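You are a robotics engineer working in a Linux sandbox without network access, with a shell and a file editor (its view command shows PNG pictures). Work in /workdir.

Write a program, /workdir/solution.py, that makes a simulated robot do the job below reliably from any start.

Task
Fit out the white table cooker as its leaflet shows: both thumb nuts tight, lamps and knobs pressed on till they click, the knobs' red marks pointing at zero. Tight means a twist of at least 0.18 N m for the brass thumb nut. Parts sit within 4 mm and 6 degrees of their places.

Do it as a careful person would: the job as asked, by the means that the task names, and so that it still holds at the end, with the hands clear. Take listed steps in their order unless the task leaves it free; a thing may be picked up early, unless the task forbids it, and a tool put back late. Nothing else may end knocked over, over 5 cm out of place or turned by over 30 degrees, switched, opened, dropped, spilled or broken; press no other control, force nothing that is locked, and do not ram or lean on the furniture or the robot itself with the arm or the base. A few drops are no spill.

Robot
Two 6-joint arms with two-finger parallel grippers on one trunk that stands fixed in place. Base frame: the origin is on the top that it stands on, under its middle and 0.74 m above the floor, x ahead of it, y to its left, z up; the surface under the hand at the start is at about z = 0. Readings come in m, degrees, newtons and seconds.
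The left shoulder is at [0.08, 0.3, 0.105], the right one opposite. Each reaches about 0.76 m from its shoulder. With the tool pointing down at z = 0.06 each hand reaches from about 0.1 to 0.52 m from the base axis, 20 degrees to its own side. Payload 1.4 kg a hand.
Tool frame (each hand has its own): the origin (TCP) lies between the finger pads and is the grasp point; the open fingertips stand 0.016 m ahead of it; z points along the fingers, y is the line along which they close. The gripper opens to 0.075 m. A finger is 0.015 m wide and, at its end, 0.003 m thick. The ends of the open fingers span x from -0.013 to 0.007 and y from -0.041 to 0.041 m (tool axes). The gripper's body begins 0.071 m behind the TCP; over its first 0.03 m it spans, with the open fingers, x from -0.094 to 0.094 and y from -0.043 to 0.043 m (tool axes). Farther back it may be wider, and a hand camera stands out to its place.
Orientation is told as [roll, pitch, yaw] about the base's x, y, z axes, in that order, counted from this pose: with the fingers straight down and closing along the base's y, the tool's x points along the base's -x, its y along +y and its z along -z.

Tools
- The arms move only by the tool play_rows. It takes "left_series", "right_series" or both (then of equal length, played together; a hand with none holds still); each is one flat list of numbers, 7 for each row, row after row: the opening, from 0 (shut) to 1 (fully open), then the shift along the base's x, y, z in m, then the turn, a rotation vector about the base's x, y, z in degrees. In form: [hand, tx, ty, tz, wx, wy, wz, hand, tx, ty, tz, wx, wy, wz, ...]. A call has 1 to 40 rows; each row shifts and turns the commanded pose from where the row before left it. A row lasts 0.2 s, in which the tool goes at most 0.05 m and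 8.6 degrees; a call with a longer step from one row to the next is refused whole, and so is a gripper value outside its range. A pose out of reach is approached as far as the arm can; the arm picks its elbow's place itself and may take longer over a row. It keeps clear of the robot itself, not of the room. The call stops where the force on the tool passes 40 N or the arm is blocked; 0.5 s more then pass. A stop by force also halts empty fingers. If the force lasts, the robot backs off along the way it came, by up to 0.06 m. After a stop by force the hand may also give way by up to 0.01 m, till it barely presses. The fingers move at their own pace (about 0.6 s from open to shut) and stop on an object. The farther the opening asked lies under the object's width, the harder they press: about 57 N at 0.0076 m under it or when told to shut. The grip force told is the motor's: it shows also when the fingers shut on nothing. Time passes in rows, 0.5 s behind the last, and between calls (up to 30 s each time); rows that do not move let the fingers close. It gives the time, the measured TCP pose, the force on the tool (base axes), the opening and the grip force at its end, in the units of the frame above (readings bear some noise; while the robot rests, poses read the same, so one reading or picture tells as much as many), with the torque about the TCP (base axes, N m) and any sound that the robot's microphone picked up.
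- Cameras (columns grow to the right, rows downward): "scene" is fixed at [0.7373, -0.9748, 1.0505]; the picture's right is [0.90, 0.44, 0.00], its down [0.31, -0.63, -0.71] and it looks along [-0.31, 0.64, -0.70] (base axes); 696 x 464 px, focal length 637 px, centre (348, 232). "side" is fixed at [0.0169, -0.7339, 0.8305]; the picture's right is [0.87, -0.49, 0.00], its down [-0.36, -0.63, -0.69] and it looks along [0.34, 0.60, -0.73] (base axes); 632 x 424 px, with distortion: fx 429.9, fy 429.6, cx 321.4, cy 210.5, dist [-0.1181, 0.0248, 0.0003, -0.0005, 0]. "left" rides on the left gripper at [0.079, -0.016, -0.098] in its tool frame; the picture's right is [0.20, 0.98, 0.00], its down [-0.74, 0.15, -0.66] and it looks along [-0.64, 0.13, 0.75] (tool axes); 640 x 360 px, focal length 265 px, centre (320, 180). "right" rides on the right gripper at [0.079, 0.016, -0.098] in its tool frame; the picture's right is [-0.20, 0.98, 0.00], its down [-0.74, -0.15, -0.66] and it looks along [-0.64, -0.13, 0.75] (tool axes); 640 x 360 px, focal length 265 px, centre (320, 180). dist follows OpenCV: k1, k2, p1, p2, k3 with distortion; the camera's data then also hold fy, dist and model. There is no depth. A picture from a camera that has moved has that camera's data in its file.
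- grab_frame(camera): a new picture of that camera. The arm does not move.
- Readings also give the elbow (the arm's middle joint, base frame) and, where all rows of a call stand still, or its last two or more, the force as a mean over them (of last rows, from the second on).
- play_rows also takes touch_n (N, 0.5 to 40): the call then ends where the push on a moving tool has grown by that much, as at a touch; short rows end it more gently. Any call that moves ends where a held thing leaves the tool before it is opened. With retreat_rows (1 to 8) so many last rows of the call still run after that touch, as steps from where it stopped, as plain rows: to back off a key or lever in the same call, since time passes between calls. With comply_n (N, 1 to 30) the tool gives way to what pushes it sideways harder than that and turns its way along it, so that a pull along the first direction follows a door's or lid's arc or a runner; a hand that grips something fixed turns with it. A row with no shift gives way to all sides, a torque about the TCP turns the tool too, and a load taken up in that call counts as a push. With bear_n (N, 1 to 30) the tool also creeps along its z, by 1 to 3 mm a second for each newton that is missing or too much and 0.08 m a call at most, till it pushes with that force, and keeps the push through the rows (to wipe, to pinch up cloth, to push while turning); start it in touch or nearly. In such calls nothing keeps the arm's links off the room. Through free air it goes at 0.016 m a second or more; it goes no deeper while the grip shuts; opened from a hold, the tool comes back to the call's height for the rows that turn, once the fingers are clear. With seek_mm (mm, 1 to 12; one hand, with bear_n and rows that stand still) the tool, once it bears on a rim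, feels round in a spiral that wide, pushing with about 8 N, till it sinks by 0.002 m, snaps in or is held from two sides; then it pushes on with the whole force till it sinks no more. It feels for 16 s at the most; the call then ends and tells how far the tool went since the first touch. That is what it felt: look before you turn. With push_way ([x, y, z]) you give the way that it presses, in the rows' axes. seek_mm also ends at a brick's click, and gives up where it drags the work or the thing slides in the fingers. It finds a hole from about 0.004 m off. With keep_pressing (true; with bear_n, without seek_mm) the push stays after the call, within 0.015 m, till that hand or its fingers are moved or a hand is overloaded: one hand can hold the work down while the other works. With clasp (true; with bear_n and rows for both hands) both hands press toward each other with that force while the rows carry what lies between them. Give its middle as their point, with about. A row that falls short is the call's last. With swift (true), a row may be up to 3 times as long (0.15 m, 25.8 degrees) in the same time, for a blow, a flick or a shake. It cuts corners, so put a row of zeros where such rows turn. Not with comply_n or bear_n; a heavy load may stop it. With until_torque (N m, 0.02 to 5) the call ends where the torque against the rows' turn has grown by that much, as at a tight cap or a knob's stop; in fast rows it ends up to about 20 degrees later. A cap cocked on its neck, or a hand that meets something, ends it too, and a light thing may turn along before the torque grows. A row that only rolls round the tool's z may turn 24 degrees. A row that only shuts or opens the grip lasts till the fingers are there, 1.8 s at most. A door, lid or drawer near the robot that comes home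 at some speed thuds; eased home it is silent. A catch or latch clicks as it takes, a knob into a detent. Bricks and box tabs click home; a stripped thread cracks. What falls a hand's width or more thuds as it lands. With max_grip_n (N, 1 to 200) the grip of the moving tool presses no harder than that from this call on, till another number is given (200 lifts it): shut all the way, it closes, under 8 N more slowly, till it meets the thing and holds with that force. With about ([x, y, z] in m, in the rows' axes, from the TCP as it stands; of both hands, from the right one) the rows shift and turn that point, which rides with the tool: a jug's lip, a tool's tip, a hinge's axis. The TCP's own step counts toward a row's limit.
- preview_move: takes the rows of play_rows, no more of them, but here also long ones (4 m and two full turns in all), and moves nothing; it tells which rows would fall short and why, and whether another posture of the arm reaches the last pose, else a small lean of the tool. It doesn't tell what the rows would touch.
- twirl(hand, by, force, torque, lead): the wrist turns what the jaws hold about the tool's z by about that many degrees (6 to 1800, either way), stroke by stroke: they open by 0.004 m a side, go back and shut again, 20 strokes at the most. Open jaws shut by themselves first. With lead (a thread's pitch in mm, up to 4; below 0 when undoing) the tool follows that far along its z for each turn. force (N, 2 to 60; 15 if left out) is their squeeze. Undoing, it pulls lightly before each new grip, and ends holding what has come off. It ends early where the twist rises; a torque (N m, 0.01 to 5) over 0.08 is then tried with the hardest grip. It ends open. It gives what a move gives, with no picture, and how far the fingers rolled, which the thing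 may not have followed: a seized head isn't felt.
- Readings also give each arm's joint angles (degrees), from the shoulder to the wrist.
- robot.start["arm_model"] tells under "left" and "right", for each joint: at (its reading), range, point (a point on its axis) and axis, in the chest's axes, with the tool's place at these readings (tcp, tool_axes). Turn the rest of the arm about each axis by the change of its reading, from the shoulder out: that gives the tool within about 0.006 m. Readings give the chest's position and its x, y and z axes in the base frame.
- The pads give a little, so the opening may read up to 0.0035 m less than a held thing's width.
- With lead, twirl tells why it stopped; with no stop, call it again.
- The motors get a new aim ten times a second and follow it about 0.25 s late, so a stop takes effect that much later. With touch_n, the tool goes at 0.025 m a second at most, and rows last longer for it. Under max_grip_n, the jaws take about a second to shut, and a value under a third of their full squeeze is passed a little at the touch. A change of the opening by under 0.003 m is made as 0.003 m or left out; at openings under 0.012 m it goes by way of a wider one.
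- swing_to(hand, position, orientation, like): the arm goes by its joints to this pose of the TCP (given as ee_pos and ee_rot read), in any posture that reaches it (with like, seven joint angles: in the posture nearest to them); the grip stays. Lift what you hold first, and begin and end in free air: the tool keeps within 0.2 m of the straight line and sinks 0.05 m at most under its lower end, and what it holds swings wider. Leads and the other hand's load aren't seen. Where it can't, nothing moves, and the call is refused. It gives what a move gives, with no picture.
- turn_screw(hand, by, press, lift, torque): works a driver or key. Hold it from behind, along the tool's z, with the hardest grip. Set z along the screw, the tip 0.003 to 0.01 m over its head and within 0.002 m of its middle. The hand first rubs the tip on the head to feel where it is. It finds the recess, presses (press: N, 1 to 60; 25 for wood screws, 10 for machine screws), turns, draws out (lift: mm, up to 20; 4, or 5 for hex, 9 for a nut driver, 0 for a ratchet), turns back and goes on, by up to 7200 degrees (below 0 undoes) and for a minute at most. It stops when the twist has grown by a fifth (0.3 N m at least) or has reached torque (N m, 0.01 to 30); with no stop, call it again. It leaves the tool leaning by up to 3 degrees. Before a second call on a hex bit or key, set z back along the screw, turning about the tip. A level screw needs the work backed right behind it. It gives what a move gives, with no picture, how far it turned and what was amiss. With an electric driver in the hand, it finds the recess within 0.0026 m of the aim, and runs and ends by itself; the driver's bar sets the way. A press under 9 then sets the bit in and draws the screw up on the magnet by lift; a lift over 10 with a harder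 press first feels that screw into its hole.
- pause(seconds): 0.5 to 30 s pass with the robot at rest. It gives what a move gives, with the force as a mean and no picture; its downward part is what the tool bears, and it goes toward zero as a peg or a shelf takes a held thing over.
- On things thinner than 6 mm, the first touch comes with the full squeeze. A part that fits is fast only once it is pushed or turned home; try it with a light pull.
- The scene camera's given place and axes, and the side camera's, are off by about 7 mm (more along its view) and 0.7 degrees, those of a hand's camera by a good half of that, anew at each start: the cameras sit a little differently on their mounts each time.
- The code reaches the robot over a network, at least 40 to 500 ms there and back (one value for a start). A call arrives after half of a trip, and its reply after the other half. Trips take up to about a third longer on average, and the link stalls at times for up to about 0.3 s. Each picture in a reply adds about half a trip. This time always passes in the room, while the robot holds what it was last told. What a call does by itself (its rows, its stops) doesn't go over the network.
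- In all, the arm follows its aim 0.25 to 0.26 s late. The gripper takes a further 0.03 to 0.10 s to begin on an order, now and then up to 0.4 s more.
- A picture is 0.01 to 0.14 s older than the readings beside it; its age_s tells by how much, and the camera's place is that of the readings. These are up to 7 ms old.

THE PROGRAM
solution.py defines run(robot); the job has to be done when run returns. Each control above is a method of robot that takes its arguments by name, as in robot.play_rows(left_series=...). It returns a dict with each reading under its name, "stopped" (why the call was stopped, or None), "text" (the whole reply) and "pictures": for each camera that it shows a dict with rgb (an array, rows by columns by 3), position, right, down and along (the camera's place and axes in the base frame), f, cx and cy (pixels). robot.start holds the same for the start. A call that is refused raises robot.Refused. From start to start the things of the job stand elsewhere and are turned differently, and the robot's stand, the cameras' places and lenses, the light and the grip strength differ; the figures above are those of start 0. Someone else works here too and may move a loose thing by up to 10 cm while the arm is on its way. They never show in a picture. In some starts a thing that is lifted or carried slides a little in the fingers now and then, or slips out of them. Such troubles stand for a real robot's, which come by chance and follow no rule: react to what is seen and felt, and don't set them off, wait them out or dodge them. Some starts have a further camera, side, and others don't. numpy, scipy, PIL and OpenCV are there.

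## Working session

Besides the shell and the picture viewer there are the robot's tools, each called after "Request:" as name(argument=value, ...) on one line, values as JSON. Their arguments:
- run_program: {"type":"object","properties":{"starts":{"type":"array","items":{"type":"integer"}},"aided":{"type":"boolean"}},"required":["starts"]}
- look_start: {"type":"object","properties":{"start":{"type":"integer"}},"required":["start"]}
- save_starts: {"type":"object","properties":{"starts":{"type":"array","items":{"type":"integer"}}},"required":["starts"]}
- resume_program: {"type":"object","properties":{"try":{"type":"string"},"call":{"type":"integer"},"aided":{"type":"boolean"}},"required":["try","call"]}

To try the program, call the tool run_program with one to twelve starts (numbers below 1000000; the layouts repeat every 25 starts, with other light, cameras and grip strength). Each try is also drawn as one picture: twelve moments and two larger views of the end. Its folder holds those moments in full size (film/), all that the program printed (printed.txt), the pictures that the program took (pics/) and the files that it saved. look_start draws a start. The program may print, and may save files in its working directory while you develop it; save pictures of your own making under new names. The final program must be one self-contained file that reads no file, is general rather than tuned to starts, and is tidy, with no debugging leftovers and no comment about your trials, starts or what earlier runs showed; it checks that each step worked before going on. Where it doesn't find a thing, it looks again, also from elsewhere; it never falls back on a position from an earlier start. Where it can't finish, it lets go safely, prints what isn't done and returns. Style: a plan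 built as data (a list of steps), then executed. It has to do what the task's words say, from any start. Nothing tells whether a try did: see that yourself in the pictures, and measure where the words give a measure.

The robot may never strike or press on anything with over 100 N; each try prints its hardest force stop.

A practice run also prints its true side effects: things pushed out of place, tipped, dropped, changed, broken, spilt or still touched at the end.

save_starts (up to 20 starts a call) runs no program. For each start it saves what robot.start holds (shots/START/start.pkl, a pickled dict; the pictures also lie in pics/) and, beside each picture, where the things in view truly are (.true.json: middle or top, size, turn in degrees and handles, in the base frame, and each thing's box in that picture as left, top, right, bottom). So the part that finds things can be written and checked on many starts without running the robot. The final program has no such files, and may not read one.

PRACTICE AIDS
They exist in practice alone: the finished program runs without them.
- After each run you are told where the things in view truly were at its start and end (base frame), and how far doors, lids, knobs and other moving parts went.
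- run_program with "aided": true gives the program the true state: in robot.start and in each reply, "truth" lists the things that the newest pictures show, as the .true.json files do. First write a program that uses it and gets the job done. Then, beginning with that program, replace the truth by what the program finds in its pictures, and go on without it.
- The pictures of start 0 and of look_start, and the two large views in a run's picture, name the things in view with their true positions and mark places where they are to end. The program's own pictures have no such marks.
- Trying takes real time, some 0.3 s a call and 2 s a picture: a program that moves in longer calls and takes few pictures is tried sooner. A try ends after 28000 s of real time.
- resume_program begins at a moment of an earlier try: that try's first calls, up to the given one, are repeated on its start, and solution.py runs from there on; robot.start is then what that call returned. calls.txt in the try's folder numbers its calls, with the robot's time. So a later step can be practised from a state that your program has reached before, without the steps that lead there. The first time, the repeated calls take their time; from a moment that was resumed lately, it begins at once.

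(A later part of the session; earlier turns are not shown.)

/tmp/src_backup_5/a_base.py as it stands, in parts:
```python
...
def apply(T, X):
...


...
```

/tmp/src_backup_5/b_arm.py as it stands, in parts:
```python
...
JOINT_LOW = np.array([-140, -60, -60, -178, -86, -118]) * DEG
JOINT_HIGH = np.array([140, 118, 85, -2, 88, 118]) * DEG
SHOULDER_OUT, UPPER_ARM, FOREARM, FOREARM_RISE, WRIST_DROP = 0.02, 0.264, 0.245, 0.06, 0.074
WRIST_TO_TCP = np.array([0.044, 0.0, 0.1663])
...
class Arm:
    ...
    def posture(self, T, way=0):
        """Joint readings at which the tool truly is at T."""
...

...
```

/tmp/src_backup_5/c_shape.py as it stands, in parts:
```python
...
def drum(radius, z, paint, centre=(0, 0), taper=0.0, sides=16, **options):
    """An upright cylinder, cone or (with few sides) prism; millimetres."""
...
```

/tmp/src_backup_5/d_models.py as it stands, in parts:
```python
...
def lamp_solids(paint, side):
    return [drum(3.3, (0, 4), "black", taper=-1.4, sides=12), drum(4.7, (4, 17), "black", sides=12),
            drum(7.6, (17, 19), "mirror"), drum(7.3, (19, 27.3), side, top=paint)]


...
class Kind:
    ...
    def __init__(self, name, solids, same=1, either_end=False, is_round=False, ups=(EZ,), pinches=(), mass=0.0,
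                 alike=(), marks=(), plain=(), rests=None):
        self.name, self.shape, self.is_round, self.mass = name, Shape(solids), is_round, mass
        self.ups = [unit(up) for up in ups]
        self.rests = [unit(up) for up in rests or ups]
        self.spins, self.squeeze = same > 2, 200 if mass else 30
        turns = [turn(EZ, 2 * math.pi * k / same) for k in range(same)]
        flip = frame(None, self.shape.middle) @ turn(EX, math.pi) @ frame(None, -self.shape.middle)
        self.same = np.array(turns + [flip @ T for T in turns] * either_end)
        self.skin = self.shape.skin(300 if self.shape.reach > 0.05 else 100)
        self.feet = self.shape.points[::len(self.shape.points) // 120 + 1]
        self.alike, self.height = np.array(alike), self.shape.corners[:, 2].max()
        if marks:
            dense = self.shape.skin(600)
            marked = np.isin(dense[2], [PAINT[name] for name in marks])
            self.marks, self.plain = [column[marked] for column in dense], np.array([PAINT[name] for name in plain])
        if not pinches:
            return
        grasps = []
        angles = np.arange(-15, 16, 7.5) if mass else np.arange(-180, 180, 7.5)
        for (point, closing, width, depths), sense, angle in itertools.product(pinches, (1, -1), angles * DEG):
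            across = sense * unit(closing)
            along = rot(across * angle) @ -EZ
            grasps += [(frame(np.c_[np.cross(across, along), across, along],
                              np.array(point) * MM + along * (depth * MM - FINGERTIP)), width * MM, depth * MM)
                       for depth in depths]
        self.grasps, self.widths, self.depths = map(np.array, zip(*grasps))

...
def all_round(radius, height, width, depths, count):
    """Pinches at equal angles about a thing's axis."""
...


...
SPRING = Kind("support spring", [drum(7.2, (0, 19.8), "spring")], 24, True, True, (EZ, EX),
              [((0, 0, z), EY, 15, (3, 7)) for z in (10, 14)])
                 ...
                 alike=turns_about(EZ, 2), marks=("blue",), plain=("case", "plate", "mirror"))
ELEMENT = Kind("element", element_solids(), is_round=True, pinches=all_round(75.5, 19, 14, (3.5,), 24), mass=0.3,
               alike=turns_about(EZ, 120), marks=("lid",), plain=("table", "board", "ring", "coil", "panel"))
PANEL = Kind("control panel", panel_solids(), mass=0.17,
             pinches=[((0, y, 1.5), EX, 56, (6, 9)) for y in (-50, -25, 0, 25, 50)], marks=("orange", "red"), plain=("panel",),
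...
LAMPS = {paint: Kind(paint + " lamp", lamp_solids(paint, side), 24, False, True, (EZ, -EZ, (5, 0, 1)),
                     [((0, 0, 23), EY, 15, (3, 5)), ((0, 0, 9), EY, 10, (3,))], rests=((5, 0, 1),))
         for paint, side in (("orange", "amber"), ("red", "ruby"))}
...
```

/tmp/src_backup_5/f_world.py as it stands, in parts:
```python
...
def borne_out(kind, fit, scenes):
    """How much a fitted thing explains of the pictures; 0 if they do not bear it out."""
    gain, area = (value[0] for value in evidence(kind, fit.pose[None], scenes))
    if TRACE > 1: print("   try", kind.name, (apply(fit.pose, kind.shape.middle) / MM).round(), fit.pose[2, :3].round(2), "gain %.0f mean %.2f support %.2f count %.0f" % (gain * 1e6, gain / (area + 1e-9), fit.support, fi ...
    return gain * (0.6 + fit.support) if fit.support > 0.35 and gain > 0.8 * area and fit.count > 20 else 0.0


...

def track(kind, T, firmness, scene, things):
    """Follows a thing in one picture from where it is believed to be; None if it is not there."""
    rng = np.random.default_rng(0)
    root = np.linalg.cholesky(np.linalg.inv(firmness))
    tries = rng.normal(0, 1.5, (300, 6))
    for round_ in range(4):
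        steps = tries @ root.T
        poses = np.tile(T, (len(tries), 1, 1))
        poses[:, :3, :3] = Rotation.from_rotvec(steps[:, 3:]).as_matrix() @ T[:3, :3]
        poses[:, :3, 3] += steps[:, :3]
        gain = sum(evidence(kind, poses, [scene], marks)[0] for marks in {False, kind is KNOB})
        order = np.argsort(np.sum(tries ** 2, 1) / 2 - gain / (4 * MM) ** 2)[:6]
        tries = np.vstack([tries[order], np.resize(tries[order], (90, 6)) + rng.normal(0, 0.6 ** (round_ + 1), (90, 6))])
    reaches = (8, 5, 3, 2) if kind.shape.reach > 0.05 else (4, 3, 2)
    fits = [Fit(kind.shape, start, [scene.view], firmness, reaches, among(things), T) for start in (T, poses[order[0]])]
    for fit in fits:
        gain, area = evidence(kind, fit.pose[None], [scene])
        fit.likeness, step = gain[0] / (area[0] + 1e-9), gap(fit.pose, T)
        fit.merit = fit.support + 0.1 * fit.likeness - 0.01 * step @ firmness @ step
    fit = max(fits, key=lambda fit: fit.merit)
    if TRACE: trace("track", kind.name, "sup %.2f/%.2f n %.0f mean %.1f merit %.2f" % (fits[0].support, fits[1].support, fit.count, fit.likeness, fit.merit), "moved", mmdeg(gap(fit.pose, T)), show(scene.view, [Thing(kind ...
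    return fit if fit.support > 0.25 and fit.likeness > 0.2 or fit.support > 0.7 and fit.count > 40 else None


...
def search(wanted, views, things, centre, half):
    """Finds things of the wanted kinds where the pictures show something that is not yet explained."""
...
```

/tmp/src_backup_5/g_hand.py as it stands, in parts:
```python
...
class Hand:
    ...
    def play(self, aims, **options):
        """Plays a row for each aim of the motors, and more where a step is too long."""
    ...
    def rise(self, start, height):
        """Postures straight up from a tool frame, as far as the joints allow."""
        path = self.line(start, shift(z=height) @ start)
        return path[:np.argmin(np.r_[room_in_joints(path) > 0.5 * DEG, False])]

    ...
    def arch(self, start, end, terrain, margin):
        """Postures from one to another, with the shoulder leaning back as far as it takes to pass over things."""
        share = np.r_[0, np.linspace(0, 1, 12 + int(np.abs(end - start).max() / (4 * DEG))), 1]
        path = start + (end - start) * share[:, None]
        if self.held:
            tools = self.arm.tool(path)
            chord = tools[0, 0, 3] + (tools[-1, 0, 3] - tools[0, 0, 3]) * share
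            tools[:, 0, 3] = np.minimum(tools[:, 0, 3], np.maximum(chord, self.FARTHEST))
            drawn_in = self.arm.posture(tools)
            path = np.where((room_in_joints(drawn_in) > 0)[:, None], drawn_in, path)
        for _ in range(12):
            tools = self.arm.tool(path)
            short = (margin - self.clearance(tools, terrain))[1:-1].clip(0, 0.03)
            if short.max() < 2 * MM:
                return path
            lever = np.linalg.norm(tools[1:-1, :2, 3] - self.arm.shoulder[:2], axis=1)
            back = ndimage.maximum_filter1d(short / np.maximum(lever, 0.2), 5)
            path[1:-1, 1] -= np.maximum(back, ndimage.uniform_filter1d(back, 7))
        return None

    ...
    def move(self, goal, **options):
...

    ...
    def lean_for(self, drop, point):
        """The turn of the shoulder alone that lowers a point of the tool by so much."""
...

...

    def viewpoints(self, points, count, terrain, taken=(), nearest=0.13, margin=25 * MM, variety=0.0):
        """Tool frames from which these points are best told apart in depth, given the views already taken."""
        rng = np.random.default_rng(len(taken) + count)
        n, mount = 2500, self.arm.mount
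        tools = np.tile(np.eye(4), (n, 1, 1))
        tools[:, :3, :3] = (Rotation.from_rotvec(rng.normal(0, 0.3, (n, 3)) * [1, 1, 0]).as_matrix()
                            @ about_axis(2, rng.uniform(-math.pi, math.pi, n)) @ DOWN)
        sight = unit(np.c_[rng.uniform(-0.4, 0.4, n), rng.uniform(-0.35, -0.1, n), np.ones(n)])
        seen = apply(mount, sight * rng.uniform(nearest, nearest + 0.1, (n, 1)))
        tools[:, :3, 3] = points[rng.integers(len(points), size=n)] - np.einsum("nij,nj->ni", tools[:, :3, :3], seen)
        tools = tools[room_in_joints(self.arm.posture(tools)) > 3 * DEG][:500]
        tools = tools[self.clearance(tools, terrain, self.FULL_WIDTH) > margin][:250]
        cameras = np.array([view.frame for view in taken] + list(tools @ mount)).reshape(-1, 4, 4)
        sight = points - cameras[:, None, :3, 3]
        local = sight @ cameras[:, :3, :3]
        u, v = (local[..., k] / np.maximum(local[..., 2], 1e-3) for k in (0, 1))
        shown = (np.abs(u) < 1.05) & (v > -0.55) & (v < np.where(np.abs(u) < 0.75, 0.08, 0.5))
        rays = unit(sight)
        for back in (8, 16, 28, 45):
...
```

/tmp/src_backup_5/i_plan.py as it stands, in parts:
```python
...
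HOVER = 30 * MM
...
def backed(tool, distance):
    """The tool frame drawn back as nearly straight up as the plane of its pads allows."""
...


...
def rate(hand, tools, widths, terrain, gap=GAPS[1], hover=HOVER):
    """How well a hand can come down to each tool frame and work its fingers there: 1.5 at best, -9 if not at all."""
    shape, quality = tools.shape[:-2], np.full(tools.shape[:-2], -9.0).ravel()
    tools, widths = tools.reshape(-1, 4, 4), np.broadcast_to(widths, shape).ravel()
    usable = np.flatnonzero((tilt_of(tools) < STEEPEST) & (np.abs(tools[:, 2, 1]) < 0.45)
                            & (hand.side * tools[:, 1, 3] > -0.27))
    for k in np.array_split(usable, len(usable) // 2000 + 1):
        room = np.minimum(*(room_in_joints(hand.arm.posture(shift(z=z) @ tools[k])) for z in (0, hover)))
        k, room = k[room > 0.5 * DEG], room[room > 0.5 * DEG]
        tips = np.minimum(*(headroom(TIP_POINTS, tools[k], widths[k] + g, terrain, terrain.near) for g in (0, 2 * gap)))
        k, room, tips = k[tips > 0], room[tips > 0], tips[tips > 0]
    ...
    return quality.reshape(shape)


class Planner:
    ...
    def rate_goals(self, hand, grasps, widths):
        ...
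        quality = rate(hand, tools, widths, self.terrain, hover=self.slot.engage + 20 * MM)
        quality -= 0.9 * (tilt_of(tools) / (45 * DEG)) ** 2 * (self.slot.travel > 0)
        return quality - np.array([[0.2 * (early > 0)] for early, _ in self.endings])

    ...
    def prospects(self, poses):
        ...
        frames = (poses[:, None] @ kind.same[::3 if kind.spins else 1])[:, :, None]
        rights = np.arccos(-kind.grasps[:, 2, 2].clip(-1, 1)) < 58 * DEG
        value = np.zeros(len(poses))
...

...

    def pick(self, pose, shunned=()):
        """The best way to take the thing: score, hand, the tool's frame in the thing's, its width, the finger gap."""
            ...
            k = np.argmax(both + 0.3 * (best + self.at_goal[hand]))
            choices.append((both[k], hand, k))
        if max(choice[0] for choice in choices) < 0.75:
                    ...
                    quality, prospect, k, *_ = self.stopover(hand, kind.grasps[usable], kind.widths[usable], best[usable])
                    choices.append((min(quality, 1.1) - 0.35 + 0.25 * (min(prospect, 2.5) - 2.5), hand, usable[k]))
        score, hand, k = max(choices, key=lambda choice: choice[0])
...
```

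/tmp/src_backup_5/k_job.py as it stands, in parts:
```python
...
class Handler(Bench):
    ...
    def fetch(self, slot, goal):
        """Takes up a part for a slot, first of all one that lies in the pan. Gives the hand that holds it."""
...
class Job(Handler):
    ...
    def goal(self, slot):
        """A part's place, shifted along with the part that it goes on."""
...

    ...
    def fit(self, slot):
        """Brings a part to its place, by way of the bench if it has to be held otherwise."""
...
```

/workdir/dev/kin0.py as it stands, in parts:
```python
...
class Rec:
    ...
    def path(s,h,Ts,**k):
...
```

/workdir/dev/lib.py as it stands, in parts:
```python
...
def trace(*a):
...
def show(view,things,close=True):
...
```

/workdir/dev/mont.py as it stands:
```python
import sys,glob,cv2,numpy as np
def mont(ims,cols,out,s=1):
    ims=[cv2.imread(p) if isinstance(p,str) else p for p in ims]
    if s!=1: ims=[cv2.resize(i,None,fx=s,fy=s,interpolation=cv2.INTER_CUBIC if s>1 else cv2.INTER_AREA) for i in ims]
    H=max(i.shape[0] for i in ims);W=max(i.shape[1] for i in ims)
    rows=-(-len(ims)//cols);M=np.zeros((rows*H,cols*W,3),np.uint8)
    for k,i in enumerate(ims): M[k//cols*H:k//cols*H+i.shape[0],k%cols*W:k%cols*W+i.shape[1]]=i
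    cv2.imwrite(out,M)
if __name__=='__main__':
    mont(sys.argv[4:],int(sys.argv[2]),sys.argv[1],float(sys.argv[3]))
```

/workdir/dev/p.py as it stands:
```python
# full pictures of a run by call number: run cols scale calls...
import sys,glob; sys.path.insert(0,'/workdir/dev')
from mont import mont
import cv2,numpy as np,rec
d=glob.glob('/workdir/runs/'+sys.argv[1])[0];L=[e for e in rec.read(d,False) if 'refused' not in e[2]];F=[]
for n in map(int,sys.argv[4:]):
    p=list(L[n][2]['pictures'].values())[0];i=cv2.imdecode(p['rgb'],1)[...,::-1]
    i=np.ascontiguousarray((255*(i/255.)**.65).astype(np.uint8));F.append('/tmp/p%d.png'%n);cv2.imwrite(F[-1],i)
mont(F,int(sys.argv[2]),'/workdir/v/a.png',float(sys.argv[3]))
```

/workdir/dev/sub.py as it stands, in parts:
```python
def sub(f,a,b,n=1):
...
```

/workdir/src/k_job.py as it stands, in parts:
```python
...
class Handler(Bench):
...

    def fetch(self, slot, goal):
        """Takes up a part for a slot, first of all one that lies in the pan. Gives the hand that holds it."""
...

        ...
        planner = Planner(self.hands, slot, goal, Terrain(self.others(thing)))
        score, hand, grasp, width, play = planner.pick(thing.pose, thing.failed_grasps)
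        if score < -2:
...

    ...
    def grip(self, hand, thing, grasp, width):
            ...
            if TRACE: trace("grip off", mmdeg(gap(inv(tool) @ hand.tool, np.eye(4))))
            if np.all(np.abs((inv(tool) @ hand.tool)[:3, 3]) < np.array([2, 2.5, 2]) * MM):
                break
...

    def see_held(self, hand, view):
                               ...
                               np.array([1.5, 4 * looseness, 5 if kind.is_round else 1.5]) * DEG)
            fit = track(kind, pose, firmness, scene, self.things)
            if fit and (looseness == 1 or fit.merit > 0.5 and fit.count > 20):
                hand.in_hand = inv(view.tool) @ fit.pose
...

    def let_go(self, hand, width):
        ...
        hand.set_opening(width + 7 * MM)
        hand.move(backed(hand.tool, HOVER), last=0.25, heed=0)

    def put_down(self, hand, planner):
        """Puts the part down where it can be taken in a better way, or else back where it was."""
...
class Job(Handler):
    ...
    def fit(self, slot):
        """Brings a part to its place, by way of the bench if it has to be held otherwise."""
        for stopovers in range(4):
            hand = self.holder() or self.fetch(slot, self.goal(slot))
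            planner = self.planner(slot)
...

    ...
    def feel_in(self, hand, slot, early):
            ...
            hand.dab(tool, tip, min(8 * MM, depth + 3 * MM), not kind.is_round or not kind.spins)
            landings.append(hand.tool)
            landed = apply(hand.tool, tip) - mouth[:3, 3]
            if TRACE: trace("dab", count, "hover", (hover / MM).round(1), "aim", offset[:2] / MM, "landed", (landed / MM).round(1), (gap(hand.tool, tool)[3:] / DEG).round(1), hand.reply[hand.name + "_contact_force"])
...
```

```bash
cd /workdir; python3 - <<'E'
import re,glob,numpy as np
first=[];later=[]
for f in glob.glob('runs/022_*/trace.txt'):
    prev=False
    for l in open(f):
        m=re.search(r'grip off \[(.*?) \|',l)
        if m:
            v=[float(x) for x in m[1].split()];(later if prev else first).append(v);prev=True
        else: prev=False
for n,a in(('first',first),('later',later)):
    a=np.array(a);print(n,len(a),a.mean(0).round(2),a.std(0).round(2),np.mean(np.all(abs(a)<[2,2.5,2],1)), (abs(a)>[2,2.5,2]).mean(0), np.percentile(a[:,2],[2,10,25,50,75,90,98]))
E
grep -h -B4 "do not get down" runs/022_*/trace.txt | grep "grip off\|TROUBLE" | cut -c1-90; grep -n "room_in_joints" src/*.py dev/*.py | cut -c1-60; sed -n 1,60p src/c_shape.py
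```

```text
first 354 [-0.03  0.01 -0.36] [0.97 0.93 1.37] 0.8418079096045198 [0.0480226  0.00847458 0.09322034] [-3.794 -1.67  -0.9   -0.2    0.4    0.9    2.   ]
later 78 [ 0.23  0.14 -1.53] [1.41 1.33 2.75] 0.5128205128205128 [0.15384615 0.06410256 0.3974359 ] [-9.892 -4.59  -2.375 -1.3    0.     0.92   3.838]
 463 grip off [-0.2 1.3 -5.9 | -0.1 0.1 0.1]
 465 grip off [0.0 -1.5 -6.7 | 0.6 0.1 -0.1]
 467 grip off [-0.3 -0.1 -5.5 | 0.3 0.1 0.2]
 468 TROUBLE the fingers do not get down round the thumb nut 
 627 grip off [-0.1 -0.7 -10.1 | 0.1 -0.0 0.1]
 629 grip off [-0.2 -0.6 -9.8 | -0.1 0.3 0.0]
 631 grip off [-0.9 0.6 -9.8 | -0.2 0.2 0.0]
 632 TROUBLE the fingers do not get down round the element 
 915 grip off [2.7 -0.2 0.5 | 0.1 0.1 -0.2]
 917 grip off [-0.4 0.1 -2.4 | 0.2 -0.0 -0.0]
 919 grip off [-2.4 1.0 -2.2 | -0.2 -0.2 -0.0]
 920 TROUBLE the fingers do not get down round the orange lamp 
 116 grip off [-1.1 -1.0 -2.6 | 0.4 -0.3 -0.0]
 118 grip off [-0.0 -0.7 -2.2 | 0.3 -0.3 -0.0]
 120 grip off [0.9 -3.9 -2.3 | 0.3 -0.3 0.6]
 121 TROUBLE the fingers do not get down round the support spring 
 322 grip off [3.1 1.6 -1.0 | -0.1 -0.2 -0.1]
 324 grip off [-3.8 2.0 -1.2 | -0.1 -0.4 -0.0]
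 326 grip off [-2.4 1.0 -0.2 | -0.0 -0.2 -0.1]
 327 TROUBLE the fingers do not get down round the energy regulator 
 211 grip off [1.8 -0.6 -4.6 | -0.0 -0.1 -0.2]
 213 grip off [2.1 -0.7 -5.0 | 0.3 0.1 -0.1]
 215 grip off [2.9 -0.1 -4.8 | 0.2 0.2 0.2]
 216 TROUBLE the fingers do not get down round the support spring 
 104 grip off [3.6 1.6 -3.8 | -0.6 0.7 -0.5]
 106 grip off [3.7 3.5 -3.4 | -0.7 0.7 -0.2]
 108 grip off [3.2 1.6 -4.5 | -0.8 0.8 -0.5]
 109 TROUBLE the fingers do not get down round the support spring 
 231 grip off [-0.4 0.8 -2.5 | -0.1 -0.0 -0.1]
 233 grip off [0.4 -1.5 -2.2 | 0.4 0.2 0.2]
 235 grip off [1.3 -1.1 -2.5 | 0.3 0.3 -0.0]
 236 TROUBLE the fingers do not get down round the support spring 
 340 grip off [-0.8 0.5 -2.2 | 0.0 -0.3 0.0]
 342 grip off [0.5 -1.2 -3.2 | 0.6 -0.2 -0.0]
 344 grip off [-0.3 0.0 -2.7 | 0.0 -0.3 0.0]
 345 TROUBLE the fingers do not get down round the terminal block 
 445 grip off [-0.4 0.9 -10.1 | -0.2 0.1 -0.1]
 447 grip off [-0.8 -0.3 -10.0 | -0.2 0.4 0.7]
 449 grip off [1.2 -0.1 -10.2 | -0.1 0.5 0.3]
 450 TROUBLE the fingers do not get down round the element 
 470 grip off [-0.3 -0.0 -2.1 | 0.1 0.1 0.0]
 472 grip off [-1.0 -0.2 -2.2 | -0.2 0.0 -0.3]
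 474 grip off [-0.3 -1.1 -2.2 | 0.3 -0.3 0.5]
 475 TROUBLE the fingers do not get down round the element 
 581 grip off [-2.8 0.2 -4.5 | 0.0 -0.7 -0.0]
 583 grip off [3.1 0.1 3.7 | 0.1 0.8 -0.0]
 585 grip off [-0.3 0.3 4.2 | -0.1 -0.1 -0.0]
 586 TROUBLE the fingers do not get down round the orange lamp 
 345 grip off [2.8 1.5 1.2 | 0.0 0.0 -0.5]
 347 grip off [2.9 1.5 0.5 | 0.1 -0.0 -0.4]
 349 grip off [2.4 3.4 2.3 | 0.2 0.2 -0.3]
 350 TROUBLE the fingers do not get down round the energy regulator 
 359 grip off [2.6 3.9 -0.2 | 0.1 0.2 -0.4]
 361 grip off [4.0 2.6 -1.2 | -0.1 -0.0 -0.4]
 363 grip off [0.4 3.0 -1.6 | -0.2 -0.1 -0.4]
 364 TROUBLE the fingers do not get down round the energy regulator 
src/b_arm.py:146:def room_in_joints(q):
src/g_hand.py:168:        return path[:np.argmin(np.r_[room_
src/g_hand.py:188:            path = np.where((room_in_joint
src/g_hand.py:301:        tools = tools[room_in_joints(self.
src/i_plan.py:92:        room = np.minimum(*(room_in_joints(
dev/exp14.py:14:                if abs(R[2,1])<.1 and room_i
dev/hand0.py:33:        if room_in_joints(q)<.02: print('unr
dev/hand0.py:51:        if room_in_joints(q)<.05: continue
dev/q2.py:9:    print(rate(h,tools,.026,Terrain(job.others(n


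# ------------------------------------------------------------------------------------------------
# Paints, and shapes made of painted convex solids
# ------------------------------------------------------------------------------------------------

# Usual colour; spread of log brightness, of warmth (red to blue) and of greenness; warmth gained with brightness.
PAINTS = {
    "table": ((105, 88, 70), 0.34, 0.06, 0.020, -0.02),
    "board": ((133, 108, 80), 0.36, 0.07, 0.020, -0.05),
    "edge": ((80, 60, 40), 0.35, 0.10, 0.022, 0.0),
    "bore": ((33, 24, 17), 0.45, 0.30, 0.080, 0.2),
    "room": ((135, 135, 133), 0.35, 0.09, 0.025, 0.0),
    "finger": ((52, 52, 51), 0.35, 0.05, 0.018, 0.0),
    "rim": ((190, 190, 185), 0.22, 0.04, 0.015, -0.06),
    "wall": ((104, 102, 96), 0.28, 0.08, 0.015, -0.1),
    "floor": ((110, 118, 124), 0.20, 0.025, 0.013, -0.03),
    "black": ((29, 28, 27), 0.38, 0.12, 0.025, 0.05),
    "steel": ((77, 84, 88), 0.25, 0.07, 0.015, 0.1),
    "shine": ((135, 137, 137), 0.33, 0.07, 0.015, 0.0),
    "mirror": ((102, 87, 68), 0.36, 0.20, 0.025, -0.1),
    "plate": ((125, 130, 133), 0.33, 0.07, 0.018, 0.0),
    "spring": ((70, 68, 68), 0.42, 0.12, 0.020, -0.1),
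    "yellow": ((160, 134, 40), 0.36, 0.20, 0.045, -0.25),
    "brass": ((132, 103, 35), 0.40, 0.20, 0.04, -0.4),
    "white": ((160, 158, 152), 0.33, 0.06, 0.015, -0.15),
    "ceramic": ((122, 117, 107), 0.36, 0.06, 0.015, -0.12),
    "lid": ((114, 108, 101), 0.28, 0.04, 0.015, -0.12),
    "case": ((34, 29, 24), 0.28, 0.13, 0.025, 0.0),
    "blue": ((74, 96, 142), 0.34, 0.18, 0.028, 0.5),
    "red": ((180, 59, 51), 0.28, 0.16, 0.06, -0.55),
    "orange": ((203, 141, 46), 0.24, 0.20, 0.035, -0.7),
    "amber": ((125, 78, 14), 0.36, 0.30, 0.07, -0.1),
    "ruby": ((115, 38, 26), 0.34, 0.20, 0.08, -0.2),
    "ring": ((168, 169, 174), 0.20, 0.03, 0.013, -0.05),
    "coil": ((105, 106, 110), 0.33, 0.03, 0.015, 0.0),
    "liner": ((75, 74, 75), 0.33, 0.08, 0.016, 0.0),
    "panel": ((68, 68, 71), 0.32, 0.04, 0.016, 0.0),
}
PAINT = {name: k for k, name in enumerate(PAINTS)}
COLOUR, SHADE, WARMTH, GREENNESS, WARMING = (np.array(column, float) for column in zip(*PAINTS.values()))


class Solid:
    """A convex solid between two rings of corners, with a paint for its sides and one for its top."""

    def __init__(self, low, high, paint, top=None, smooth=False, step=1.5 * MM, hollow=False):
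        self.low, self.high = np.array(low, float), np.array(high, float)
        self.paint, self.top, self.smooth, self.step, self.hollow = paint, top or paint, smooth, step, hollow

    def at(self, T):
        return Solid(apply(T, self.low), apply(T, self.high), self.paint, self.top, self.smooth, self.step)


def box(x, y, z, paint, **options):
    """A box from its ranges in millimetres."""
    ring = [(x[0], y[0]), (x[1], y[0]), (x[1], y[1]), (x[0], y[1])]
    low, high = (np.array([(a, b, c) for a, b in ring]) * MM for c in z)
    return Solid(low, high, paint, **options)
```

```bash
cd /workdir; awk '$1>=620 && $1<=650' runs/022_start101/trace.txt | grep -v "pan sup\|marks" | cut -c1-170 | head -20;  awk '$1>=440 && $1<=490' runs/022_start104/trace.txt | grep -v "pan sup\|marks" | cut -c1-170 | head -32; awk '$1>=338 && $1<=380' runs/022_start106/trace.txt | grep -v "pan sup\|marks" | cut -c1-170 | head -22;  awk '$1>=98 && $1<=125' runs/022_start104/trace.txt | grep -v "pan sup\|marks" | cut -c1-170 | head -22
```

```text
 623 track support spring sup 0.51/0.37 n 33 mean 1.0 merit 0.61 moved [-0.1 -0.9 -0.0 | 0.0 -0.0 0.0] #152
 623 CHECK spring 1 [-0.1 -0.9 -0.0 | 0.0 -0.0 0.0]
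 623 track support spring sup 0.74/0.65 n 59 mean 1.3 merit 0.87 moved [0.7 -0.4 -0.0 | -0.0 0.0 -0.2] #153
 623 CHECK spring 1 [0.7 -0.4 -0.0 | -0.0 0.0 -0.2]
 623 track support spring sup 0.42/0.45 n 41 mean 0.6 merit 0.51 moved [0.6 -1.1 -0.0 | 0.0 0.0 -0.1] #154
 623 CHECK spring 1 [0.6 -1.1 -0.0 | 0.0 0.0 -0.1]
 623 track support spring sup 0.78/0.44 n 32 mean 0.5 merit 0.83 moved [-0.7 0.4 -0.0 | -0.0 -0.0 0.0] #155
 623 CHECK spring 2 [-0.7 0.4 -0.0 | -0.0 -0.0 0.0]
 623 track support spring sup 0.63/0.66 n 56 mean 0.9 merit 0.75 moved [-1.4 1.3 -0.0 | -0.0 -0.0 0.5] #156
 623 CHECK spring 2 [-1.4 1.3 -0.0 | -0.0 -0.0 0.5]
 623 track support spring sup 0.56/0.38 n 33 mean 1.2 merit 0.68 moved [1.2 0.3 -0.0 | -0.0 0.0 -0.3] #157
 623 CHECK spring 3 [1.2 0.3 -0.0 | -0.0 0.0 -0.3]
 623 track support spring sup 0.59/0.60 n 57 mean 0.6 merit 0.66 moved [1.0 0.1 0.0 | -0.0 -0.0 -0.7] #158
 623 CHECK spring 3 [1.0 0.1 0.0 | -0.0 -0.0 -0.7]
 623 track energy regulator sup 0.65/0.67 n 228 mean 2.0 merit 0.87 moved [-0.7 0.3 -0.0 | 0.0 0.1 -0.3] #159
 623 CHECK left regulator [-0.7 0.3 -0.0 | 0.0 0.1 -0.3]
 623 track energy regulator sup 0.75/0.56 n 228 mean 1.3 merit 0.87 moved [-0.2 0.4 0.0 | 0.0 -0.2 0.2] #160
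 623 CHECK left regulator [-0.2 0.4 0.0 | 0.0 -0.2 0.2]
 623 ===== 11 fit right element try 1 t 1220 real 2461
 623 plan element ['1.50 right', '-9.00 left'] tilt 0
 441 track support spring sup 0.74/0.73 n 43 mean 1.2 merit 0.86 moved [-0.2 0.3 0.0 | -0.0 0.0 0.2] #99
 441 CHECK spring 1 [-0.2 0.3 0.0 | -0.0 0.0 0.2]
 441 track support spring sup 0.73/0.71 n 59 mean 1.4 merit 0.86 moved [1.2 0.7 -0.0 | -0.0 0.0 0.1] #100
 441 CHECK spring 1 [1.2 0.7 -0.0 | -0.0 0.0 0.1]
 441 track support spring sup 0.53/0.49 n 40 mean 0.7 merit 0.59 moved [0.2 1.0 -0.0 | 0.0 0.0 0.0] #101
 441 CHECK spring 1 [0.2 1.0 -0.0 | 0.0 0.0 0.0]
 441 track support spring sup 0.59/0.63 n 30 mean 0.1 merit 0.64 moved [0.0 -0.1 -0.0 | 0.0 0.0 -0.2] #102
 441 CHECK spring 2 None
 441 track support spring sup 0.76/0.76 n 57 mean 0.7 merit 0.83 moved [-1.1 0.9 -0.0 | -0.0 -0.0 0.3] #103
 441 CHECK spring 2 [-1.1 0.9 -0.0 | -0.0 -0.0 0.3]
 441 track support spring sup 0.65/0.64 n 33 mean 1.0 merit 0.75 moved [-0.2 1.0 -0.0 | -0.1 0.0 0.0] #104
 441 CHECK spring 3 [-0.2 1.0 -0.0 | -0.1 0.0 0.0]
 441 track support spring sup 0.71/0.68 n 52 mean 0.8 merit 0.79 moved [-0.4 0.3 -0.0 | 0.0 0.0 0.0] #105
 441 CHECK spring 3 [-0.4 0.3 -0.0 | 0.0 0.0 0.0]
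 441 track energy regulator sup 0.69/0.68 n 212 mean 2.3 merit 0.91 moved [-0.2 -0.7 -0.0 | 0.1 0.1 -0.3] #106
 441 CHECK left regulator [-0.2 -0.7 -0.0 | 0.1 0.1 -0.3]
 441 track energy regulator sup 0.80/0.80 n 228 mean 1.3 merit 0.92 moved [0.2 -0.7 0.1 | 0.1 -0.3 0.6] #107
 441 CHECK left regulator [0.2 -0.7 0.1 | 0.1 -0.3 0.6]
 441 ===== 11 fit right element try 1 t 841 real 1874
 441 plan element ['1.50 right', '-9.00 left'] tilt 0
 444 track element sup 0.79/0.79 n 341 mean 5.4 merit 1.30 moved [-0.5 -1.1 -0.4 | 0.3 -0.0 -0.3] #108
 445 grip off [-0.4 0.9 -10.1 | -0.2 0.1 -0.1]
 447 grip off [-0.8 -0.3 -10.0 | -0.2 0.4 0.7]
 449 grip off [1.2 -0.1 -10.2 | -0.1 0.5 0.3]
 450 TROUBLE the fingers do not get down round the element 
 450 ===== 11 fit right element try 2 t 860 real 1894
 450 plan element ['-9.00 right', '1.50 left'] tilt 0
 453 track element sup 0.76/0.77 n 178 mean 5.6 merit 1.27 moved [0.2 1.5 0.6 | -0.2 -0.5 2.4] #109
 454 grip off [-0.1 0.3 0.2 | 0.1 -0.0 0.1]
 455 width 15.1 of 14.0 force 51 [1.4 -0.5 0.1 | 0.2 0.4 -0.2]
 457 track element sup 0.63/0.47 n 146 mean 5.5 merit 1.17 moved [3.3 0.5 0.2 | 0.5 -0.4 2.0] #110
 457 in hand 1 [-3.3 0.5 -0.3 | -0.5 -0.5 -2.0]
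 342 inspect energy regulator (np.float64(0.7), '[-0.9 0.8 -1.5 | 0.2 -0.1 -0.4]', array([ 0.017, -0.25 ,  0.968])) ['#81', '#82', '#83']
 342 plan energy regulator ['-9.00 right', '1.17 left'] tilt 27
 344 track energy regulator sup 0.80/0.26 n 238 mean 2.6 merit 1.05 moved [0.5 -0.7 -0.1 | -0.1 0.2 0.7] #84
 345 grip off [2.8 1.5 1.2 | 0.0 0.0 -0.5]
 347 grip off [2.9 1.5 0.5 | 0.1 -0.0 -0.4]
 349 grip off [2.4 3.4 2.3 | 0.2 0.2 -0.3]
 350 TROUBLE the fingers do not get down round the energy regulator 
 350 ===== 9 fit left regulator try 2 t 760 real 1817
 356 inspect energy regulator (np.float64(0.66), '[-0.5 0.6 0.1 | 0.3 -0.5 -0.7]', array([ 0.019, -0.246,  0.969])) ['#85', '#86', '#87']
 356 plan energy regulator ['-9.00 right', '1.03 left'] tilt 27
 358 track energy regulator sup 0.79/0.27 n 236 mean 2.4 merit 1.02 moved [0.7 -0.6 -0.0 | -0.1 0.3 1.0] #88
 359 grip off [2.6 3.9 -0.2 | 0.1 0.2 -0.4]
 361 grip off [4.0 2.6 -1.2 | -0.1 -0.0 -0.4]
 363 grip off [0.4 3.0 -1.6 | -0.2 -0.1 -0.4]
 364 TROUBLE the fingers do not get down round the energy regulator 
 364 ===== 9 fit left regulator try 3 t 789 real 1849
 370 inspect energy regulator (np.float64(0.61), '[-0.5 0.6 0.4 | -0.3 -0.1 -0.8]', array([ 0.019, -0.253,  0.967])) ['#89', '#90', '#91']
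 370 plan energy regulator ['-9.00 right', '0.83 left'] tilt 48
 372 track energy regulator sup 0.75/0.75 n 227 mean 1.7 merit 0.89 moved [0.2 -1.1 -0.3 | -0.2 0.4 -0.1] #92
 373 grip off [1.0 1.2 -0.2 | -0.1 -0.1 -0.5]
 374 width 41.8 of 42.0 force 27 [1.0 1.7 0.1 | -0.2 -0.2 -0.5]
 376 track energy regulator sup 0.77/0.88 n 106 mean 2.1 merit 1.06 moved [-1.1 -0.0 -1.8 | 1.7 3.3 -1.2] #93
  98 track support spring sup 0.42/0.50 n 19 mean 1.8 merit 0.68 moved [0.3 1.0 0.5 | 0.8 -0.2 -0.0] #9
  98 in hand 1 [-1.2 0.0 -0.2 | -0.0 -0.8 0.0]
  98 seen [-0.4 0.4 0.8 | -0.1 -0.1 0.4] high 0.8 early 0 IN
 101 track support spring sup 0.64/0.65 n 47 mean 2.3 merit 0.88 moved [-0.6 -0.0 -0.0 | 0.0 0.0 -0.3] #10
 101 CHECK spring 2 [-0.6 -0.0 -0.0 | 0.0 0.0 -0.3]
 101 ===== 2 fit spring 3 try 1 t 220 real 907
 101 plan support spring ['1.38 right', '0.69 left'] tilt 22
 103 track support spring sup 0.88/0.70 n 22 mean 1.5 merit 1.02 moved [1.8 0.5 -0.0 | -0.0 0.0 -0.0] #11
 104 grip off [3.6 1.6 -3.8 | -0.6 0.7 -0.5]
 106 grip off [3.7 3.5 -3.4 | -0.7 0.7 -0.2]
 108 grip off [3.2 1.6 -4.5 | -0.8 0.8 -0.5]
 109 TROUBLE the fingers do not get down round the support spring 
 109 ===== 2 fit spring 3 try 2 t 239 real 935
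 109 plan support spring ['1.32 right', '-9.00 left'] tilt 22
 111 track support spring sup 0.75/0.79 n 45 mean 3.5 merit 1.14 moved [1.2 1.3 -0.0 | -0.0 -0.0 -1.0] #12
 112 grip off [1.1 -2.7 1.2 | 0.6 -0.1 0.1]
 114 grip off [2.3 -0.9 0.2 | 0.5 0.3 -0.5]
 116 grip off [1.2 0.9 0.4 | -0.3 -0.1 -0.2]
 117 width 14.0 of 15.0 force 26 [1.2 0.7 0.4 | -0.2 -0.1 -0.2]
 119 track support spring sup 0.81/0.76 n 22 mean 1.9 merit 1.00 moved [1.0 -0.7 0.4 | -0.9 -1.6 -0.5] #13
 119 in hand 1 [-1.3 0.2 0.1 | -0.3 -1.7 0.6]
 119 goal quality 0.98
```

```bash
cd /workdir; grep -A8 "===== 11 " runs/022_start101/trace.txt | grep "track\|grip" | head -3 | cut -c1-160; python3 dev/p.py 022_start104 2 1.5 444 103 && cp v/a.png v/b.png; python3 dev/p.py 022_start101 2 1.5 626 ; python3 dev/p.py 022_start106 2 1.5 344 358; python3 - <<'E'
import cv2,numpy as np
a=cv2.imread('/workdir/v/b.png');b=cv2.imread('/workdir/v/a.png')
w=max(a.shape[1],b.shape[1])
cv2.imwrite('/workdir/v/a.png',np.vstack([np.pad(x,((0,0),(0,w-x.shape[1]),(0,0))) for x in (a,b)]))
E
```

```text
 626 track element sup 0.79/0.77 n 374 mean 5.2 merit 1.20 moved [-0.1 -0.0 0.9 | 0.1 -0.7 -0.3] #161
 627 grip off [-0.1 -0.7 -10.1 | 0.1 -0.0 0.1]
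 629 grip off [-0.2 -0.6 -9.8 | -0.1 0.3 0.0]
```

View /workdir/v/a.png

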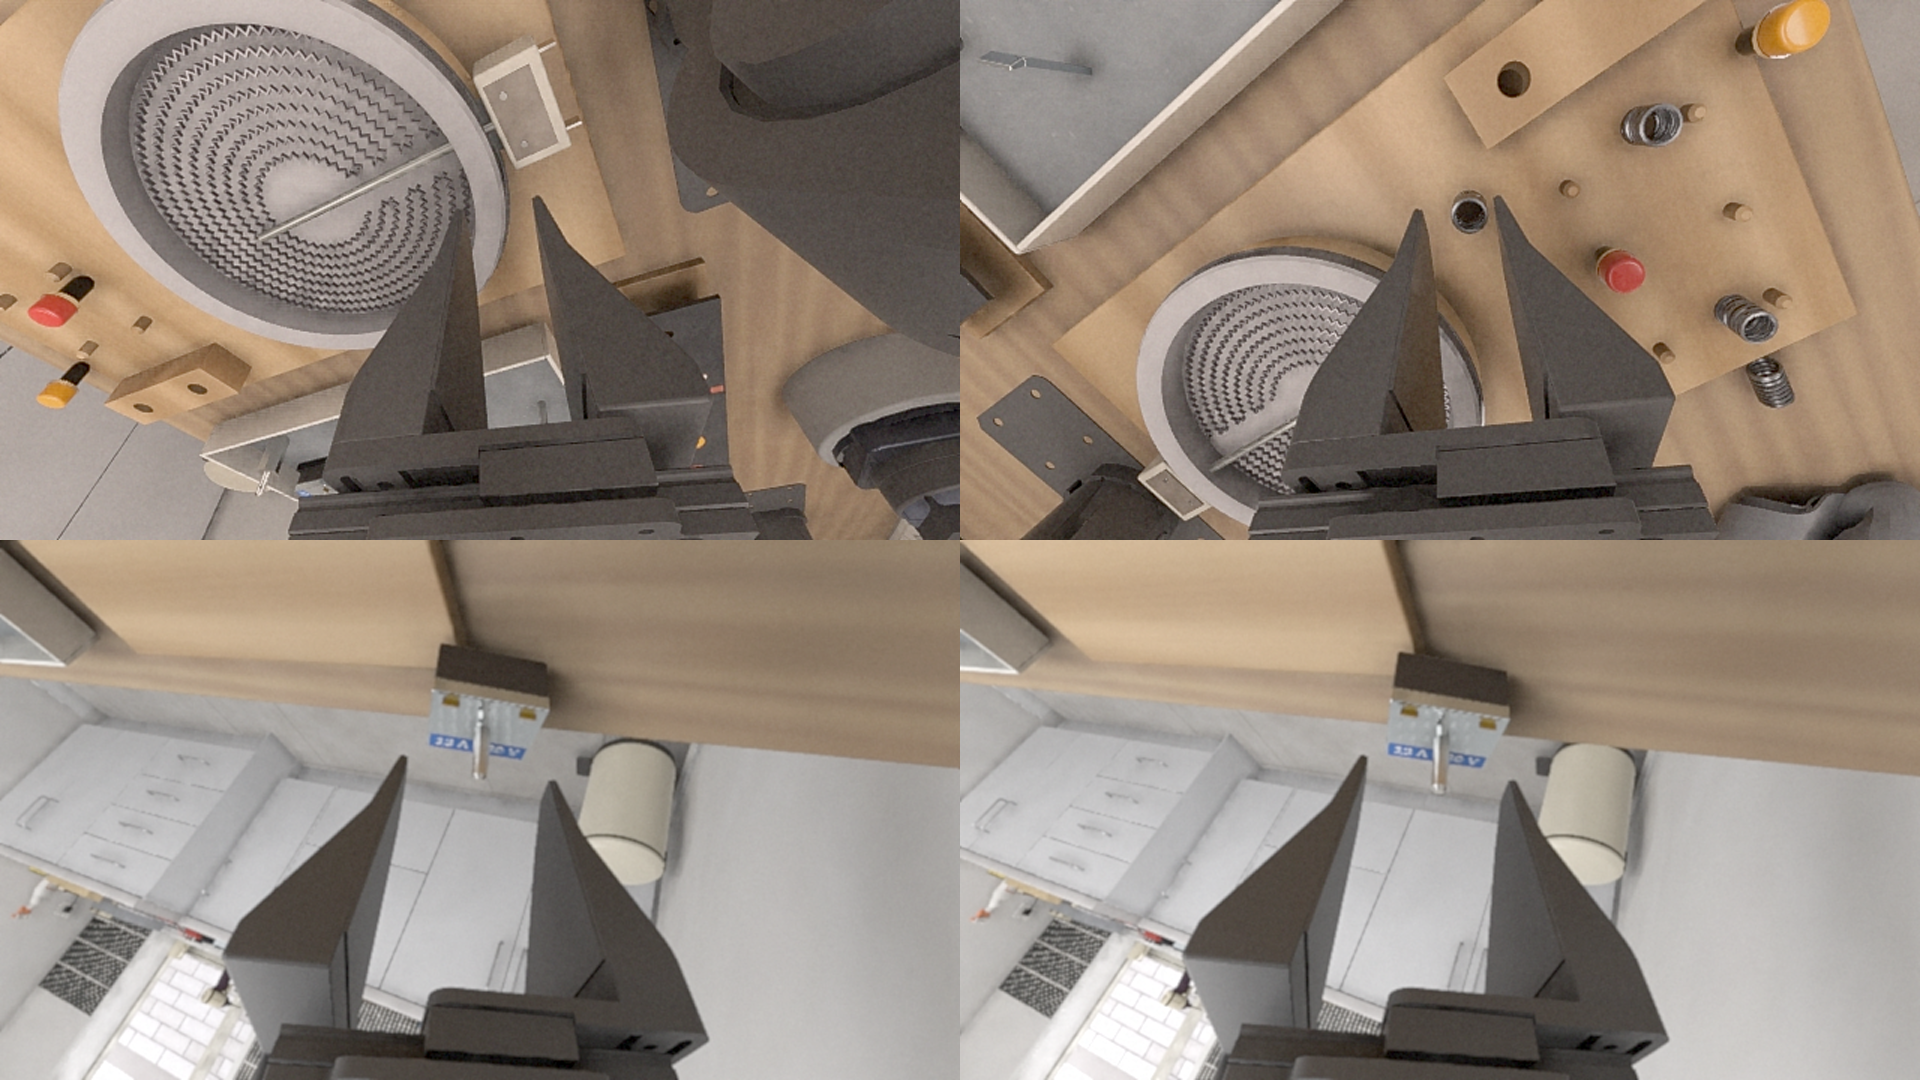

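```bash
cd /workdir; cat dev/sub.py; cp -r src /tmp/src_backup_6; cat > /tmp/p1.py <<'E'
import sys; sys.path.insert(0,'/workdir/dev')
from sub import sub
# joints: inward heading limit
sub('b_arm.py','''

def room_in_joints(q):
    """How far the joints are from their limits, for an array of postures."""
    return np.nan_to_num(np.minimum(q - JOINT_LOW, JOINT_HIGH - q), nan=-1).min(-1)
''','''
    def room(self, q):
        """How far the joints are from their limits, and the arm from the robot's pole, for an array of postures."""
        room = np.minimum(np.minimum(q - JOINT_LOW, JOINT_HIGH - q).min(-1), FARTHEST_INWARD + self.side * q[..., 0])
        return np.nan_to_num(room, nan=-1)
''')
sub('b_arm.py','SHOULDER_OUT, UPPER','FARTHEST_INWARD = 78 * DEG\nSHOULDER_OUT, UPPER')
sub('g_hand.py','room_in_joints(path)','self.arm.room(path)')
sub('g_hand.py','room_in_joints(drawn_in)','self.arm.room(drawn_in)')
sub('g_hand.py','room_in_joints(self.arm.posture(tools))','self.arm.room(self.arm.posture(tools))')
sub('i_plan.py','room_in_joints(hand.arm','hand.arm.room(hand.arm')
# models
sub('d_models.py','''drum(7.6, (17, 19), "mirror"), drum(7.3, (19, 27.3), side, top=paint)]''','''drum(7.6, (17, 19), "mirror"), drum(7.3, (19, 27.3), side, top=paint)]''')
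sub('d_models.py','''pinches=all_round(75.5, 19, 14, (3.5,), 24), mass=0.3,
               alike=''','''mass=0.3,
               pinches=[pinch for pinch in all_round(75.5, 19, 14, (3.5,), 24) if pinch[0][0] > -60],
               alike=''')
sub('d_models.py','((0, 0, 9), EY, 10, (3,))]','((0, 0, 21.5), EY, 15, (3,))]')
sub('d_models.py','''        self.spins, self.squeeze''','''        self.stands = any(up[2] > 0.99 for up in self.rests)
        self.spins, self.squeeze''')
# planner
sub('i_plan.py','''** 2 * (self.slot.travel > 0)''','''** 2 * (self.slot.travel > 0 and self.kind.stands)''')
sub('i_plan.py','''.clip(-1, 1)) < 58 * DEG''','''.clip(-1, 1)) < 58 * DEG * kind.stands''')
sub('i_plan.py','''    def pick(self, pose, shunned=()):''','''    def pick(self, pose, shunned, stopovers):''')
sub('i_plan.py','''            choices.append((both[k], hand, k))''','''            choices.append((both[k] + 0.25 * stopovers, hand, k))''')
sub('i_plan.py','''                    choices.append((min(quality, 1.1) - 0.35 + 0.25 * (min(prospect, 2.5) - 2.5), hand, usable[k]))''','''                    afterwards = prospect - 1.5 if prospect > 1.5 else 0.25 * prospect - 0.1
                    choices.append((min(quality, afterwards, 1.1) - 0.3, hand, usable[k]))''')
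sub('k_job.py','def fetch(self, slot, goal):','def fetch(self, slot, goal, stopovers):')
sub('k_job.py','planner.pick(thing.pose, thing.failed_grasps)','planner.pick(thing.pose, thing.failed_grasps, stopovers)')
sub('k_job.py','self.fetch(slot, self.goal(slot))','self.fetch(slot, self.goal(slot), stopovers)')
sub('k_job.py','for stopovers in range(4):','for stopovers in range(5):')
# grip
sub('k_job.py','np.array([2, 2.5, 2]) * MM)','(np.array([2, 2.5, 2]) + 0.5 * attempt) * MM)')
# let go
sub('k_job.py','''        hand.move(backed(hand.tool, HOVER), last=0.25, heed=0)

    def put_down''','''        away = backed(hand.tool, HOVER)
        try:
            hand.move(away, last=0.25, heed=0)
        except Trouble:
            hand.move(away, last=0.25, heed=0)

    def put_down''')
# held tracking
sub('k_job.py','''            fit = track(kind, pose, firmness, scene, self.things)
''','''            fit = track(kind, pose, firmness, scene, self.things, expected=looseness == 1)
''')
sub('f_world.py','''def track(kind, T, firmness, scene, things):
    """Follows a thing in one picture from where it is believed to be; None if it is not there."""''','''def track(kind, T, firmness, scene, things, expected=False):
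    """Follows a thing in one picture from where it is believed to be; None if it is not there.

    A thing that is expected there need not stand out in colour, so long as its edges show.
    """''')
sub('f_world.py','''    return fit if fit.support > 0.25 and fit.likeness > 0.2 or fit.support > 0.7 and fit.count > 40 else None''','''    outlined = fit.support > 0.7 and fit.count > 40 or expected and fit.support > 0.45 and fit.likeness > -1
    return fit if outlined or fit.support > 0.25 and fit.likeness > 0.2 else None''')
sub('f_world.py','''    return gain * (0.6 + fit.support) if fit.support > 0.35 and gain''','''    least = 0.2 if kind is SPRING and gain > 2 * area else 0.35
    return gain * (0.6 + fit.support) if fit.support > least and gain''')
# dab that stops short
sub('k_job.py','''            landings.append(hand.tool)
            landed =''','''            rim = np.median([mouth[2, 3], *(apply(landing, tip)[2] for landing in landings)])
            if mouth[2, 3] - 3 * MM < apply(hand.tool, tip)[2] < rim - MM:
                hand.sink(tip, 4 * MM)
            landings.append(hand.tool)
            landed =''')
sub('g_hand.py','''    def viewpoints(''','''    def sink(self, point, depth):
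        """Aims a point of the tool lower, by the shoulder alone."""
        self.play([self.sent + self.lean_for(depth, point)])

    def viewpoints(''')
E
python3 /tmp/p1.py; sed -n 60,110p src/c_shape.py; grep -n "shunned\|failed_grasps" src/*.py
```

```text
def sub(f,a,b,n=1):
    s=open('/workdir/src/'+f).read(); assert s.count(a)>=1,(f,a); assert n==0 or s.count(a)==n,(f,a,s.count(a)); open('/workdir/src/'+f,'w').write(s.replace(a,b))


def drum(radius, z, paint, centre=(0, 0), taper=0.0, sides=16, **options):
    """An upright cylinder, cone or (with few sides) prism; millimetres."""
    a = np.arange(sides) * 2 * math.pi / sides
    smooth = sides > 8
    grow = 2 / (1 + math.cos(math.pi / sides)) if smooth else 1
    low, high = (np.c_[centre[0] + r * grow * np.cos(a), centre[1] + r * grow * np.sin(a), np.full(sides, c)] * MM
                 for r, c in zip((radius, radius - taper), z))
    return Solid(low, high, paint, smooth=smooth, **options)


def hoop(inner, outer, z, paint, sides=32, **options):
    """A ring wall made of wedges; millimetres."""
    a = math.pi / sides
    grow = 2 / (1 + math.cos(a))
    ring = [(r * math.cos(a), r * math.sin(s * a)) for r, s in ((inner, -1), (outer, -1), (outer, 1), (inner, 1))]
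    wedge = Solid(*(np.array([(x * grow, y * grow, c) for x, y in ring]) * MM for c in z), paint, **options)
    return [wedge.at(turn(EZ, 2 * a * k)) for k in range(sides)]


class Shape:
    """Solids with what is needed to cast rays at them and to draw their edges."""

    def __init__(self, solids):
        self.solids = list(solids)
        width = max(len(s.low) for s in self.solids) + 2
        count = len(self.solids)
        self.normal, self.offset = np.zeros((count, width, 3)), np.ones((count, width))
        self.paint = np.zeros((count, width), int)
        self.centre, self.radius = np.zeros((count, 3)), np.zeros(count)
        edges = []
        for i, s in enumerate(self.solids):
            n = len(s.low)
            corners = np.vstack([s.low, s.high])
            centre = self.centre[i] = corners.mean(0)
            self.radius[i] = np.linalg.norm(corners - centre, axis=1).max()
            low2, high2 = np.roll(s.low, -1, 0), np.roll(s.high, -1, 0)
            normals = unit(np.vstack([np.cross(high2 - s.low, s.high - low2),
                                      np.cross(s.low, low2).sum(0), np.cross(s.high, high2).sum(0)]))
            spots = np.vstack([(s.low + low2 + s.high + high2) / 4, s.low.mean(0), s.high.mean(0)])
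            normals *= np.sign(np.sum(normals * (spots - centre), 1))[:, None]
            self.normal[i, :n + 2], self.offset[i, :n + 2] = normals, np.sum(normals * spots, 1)
            self.paint[i, :n + 1], self.paint[i, n + 1] = PAINT[s.paint], PAINT[s.top]
            side = np.arange(n)
            begin, end = np.vstack([s.low, s.high, s.low]), np.vstack([low2, high2, s.high])
            one, two = np.r_[side, side, side], np.r_[side * 0 + n, side * 0 + n + 1, np.roll(side, 1)]
            length = np.linalg.norm(end - begin, axis=1)
            pieces = np.maximum(np.round(length / s.step), length > 0.6 * MM).astype(int)
            pieces[:n] *= length[-1] > 0.3 * MM
            k = np.repeat(np.arange(3 * n), pieces)
src/f_world.py:10:        self.slot, self.sure, self.failed_grasps = None, False, []
src/i_plan.py:204:    def pick(self, pose, shunned, stopovers):
src/i_plan.py:211:            for tool in shunned:
src/k_job.py:29:            return (norm(thing.middle - goal[:3, 3]) + (abs(thing.pose[2, 2]) < 0.99) + len(thing.failed_grasps)
src/k_job.py:36:        score, hand, grasp, width, play = planner.pick(thing.pose, thing.failed_grasps, stopovers)
src/k_job.py:38:            thing.failed_grasps.append(np.eye(4))
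src/k_job.py:62:        thing.failed_grasps.append(tool)
src/k_job.py:83:        thing.failed_grasps.pop()
src/k_job.py:219:            thing.failed_grasps.append(thing.pose @ inv(hand.in_hand))
```

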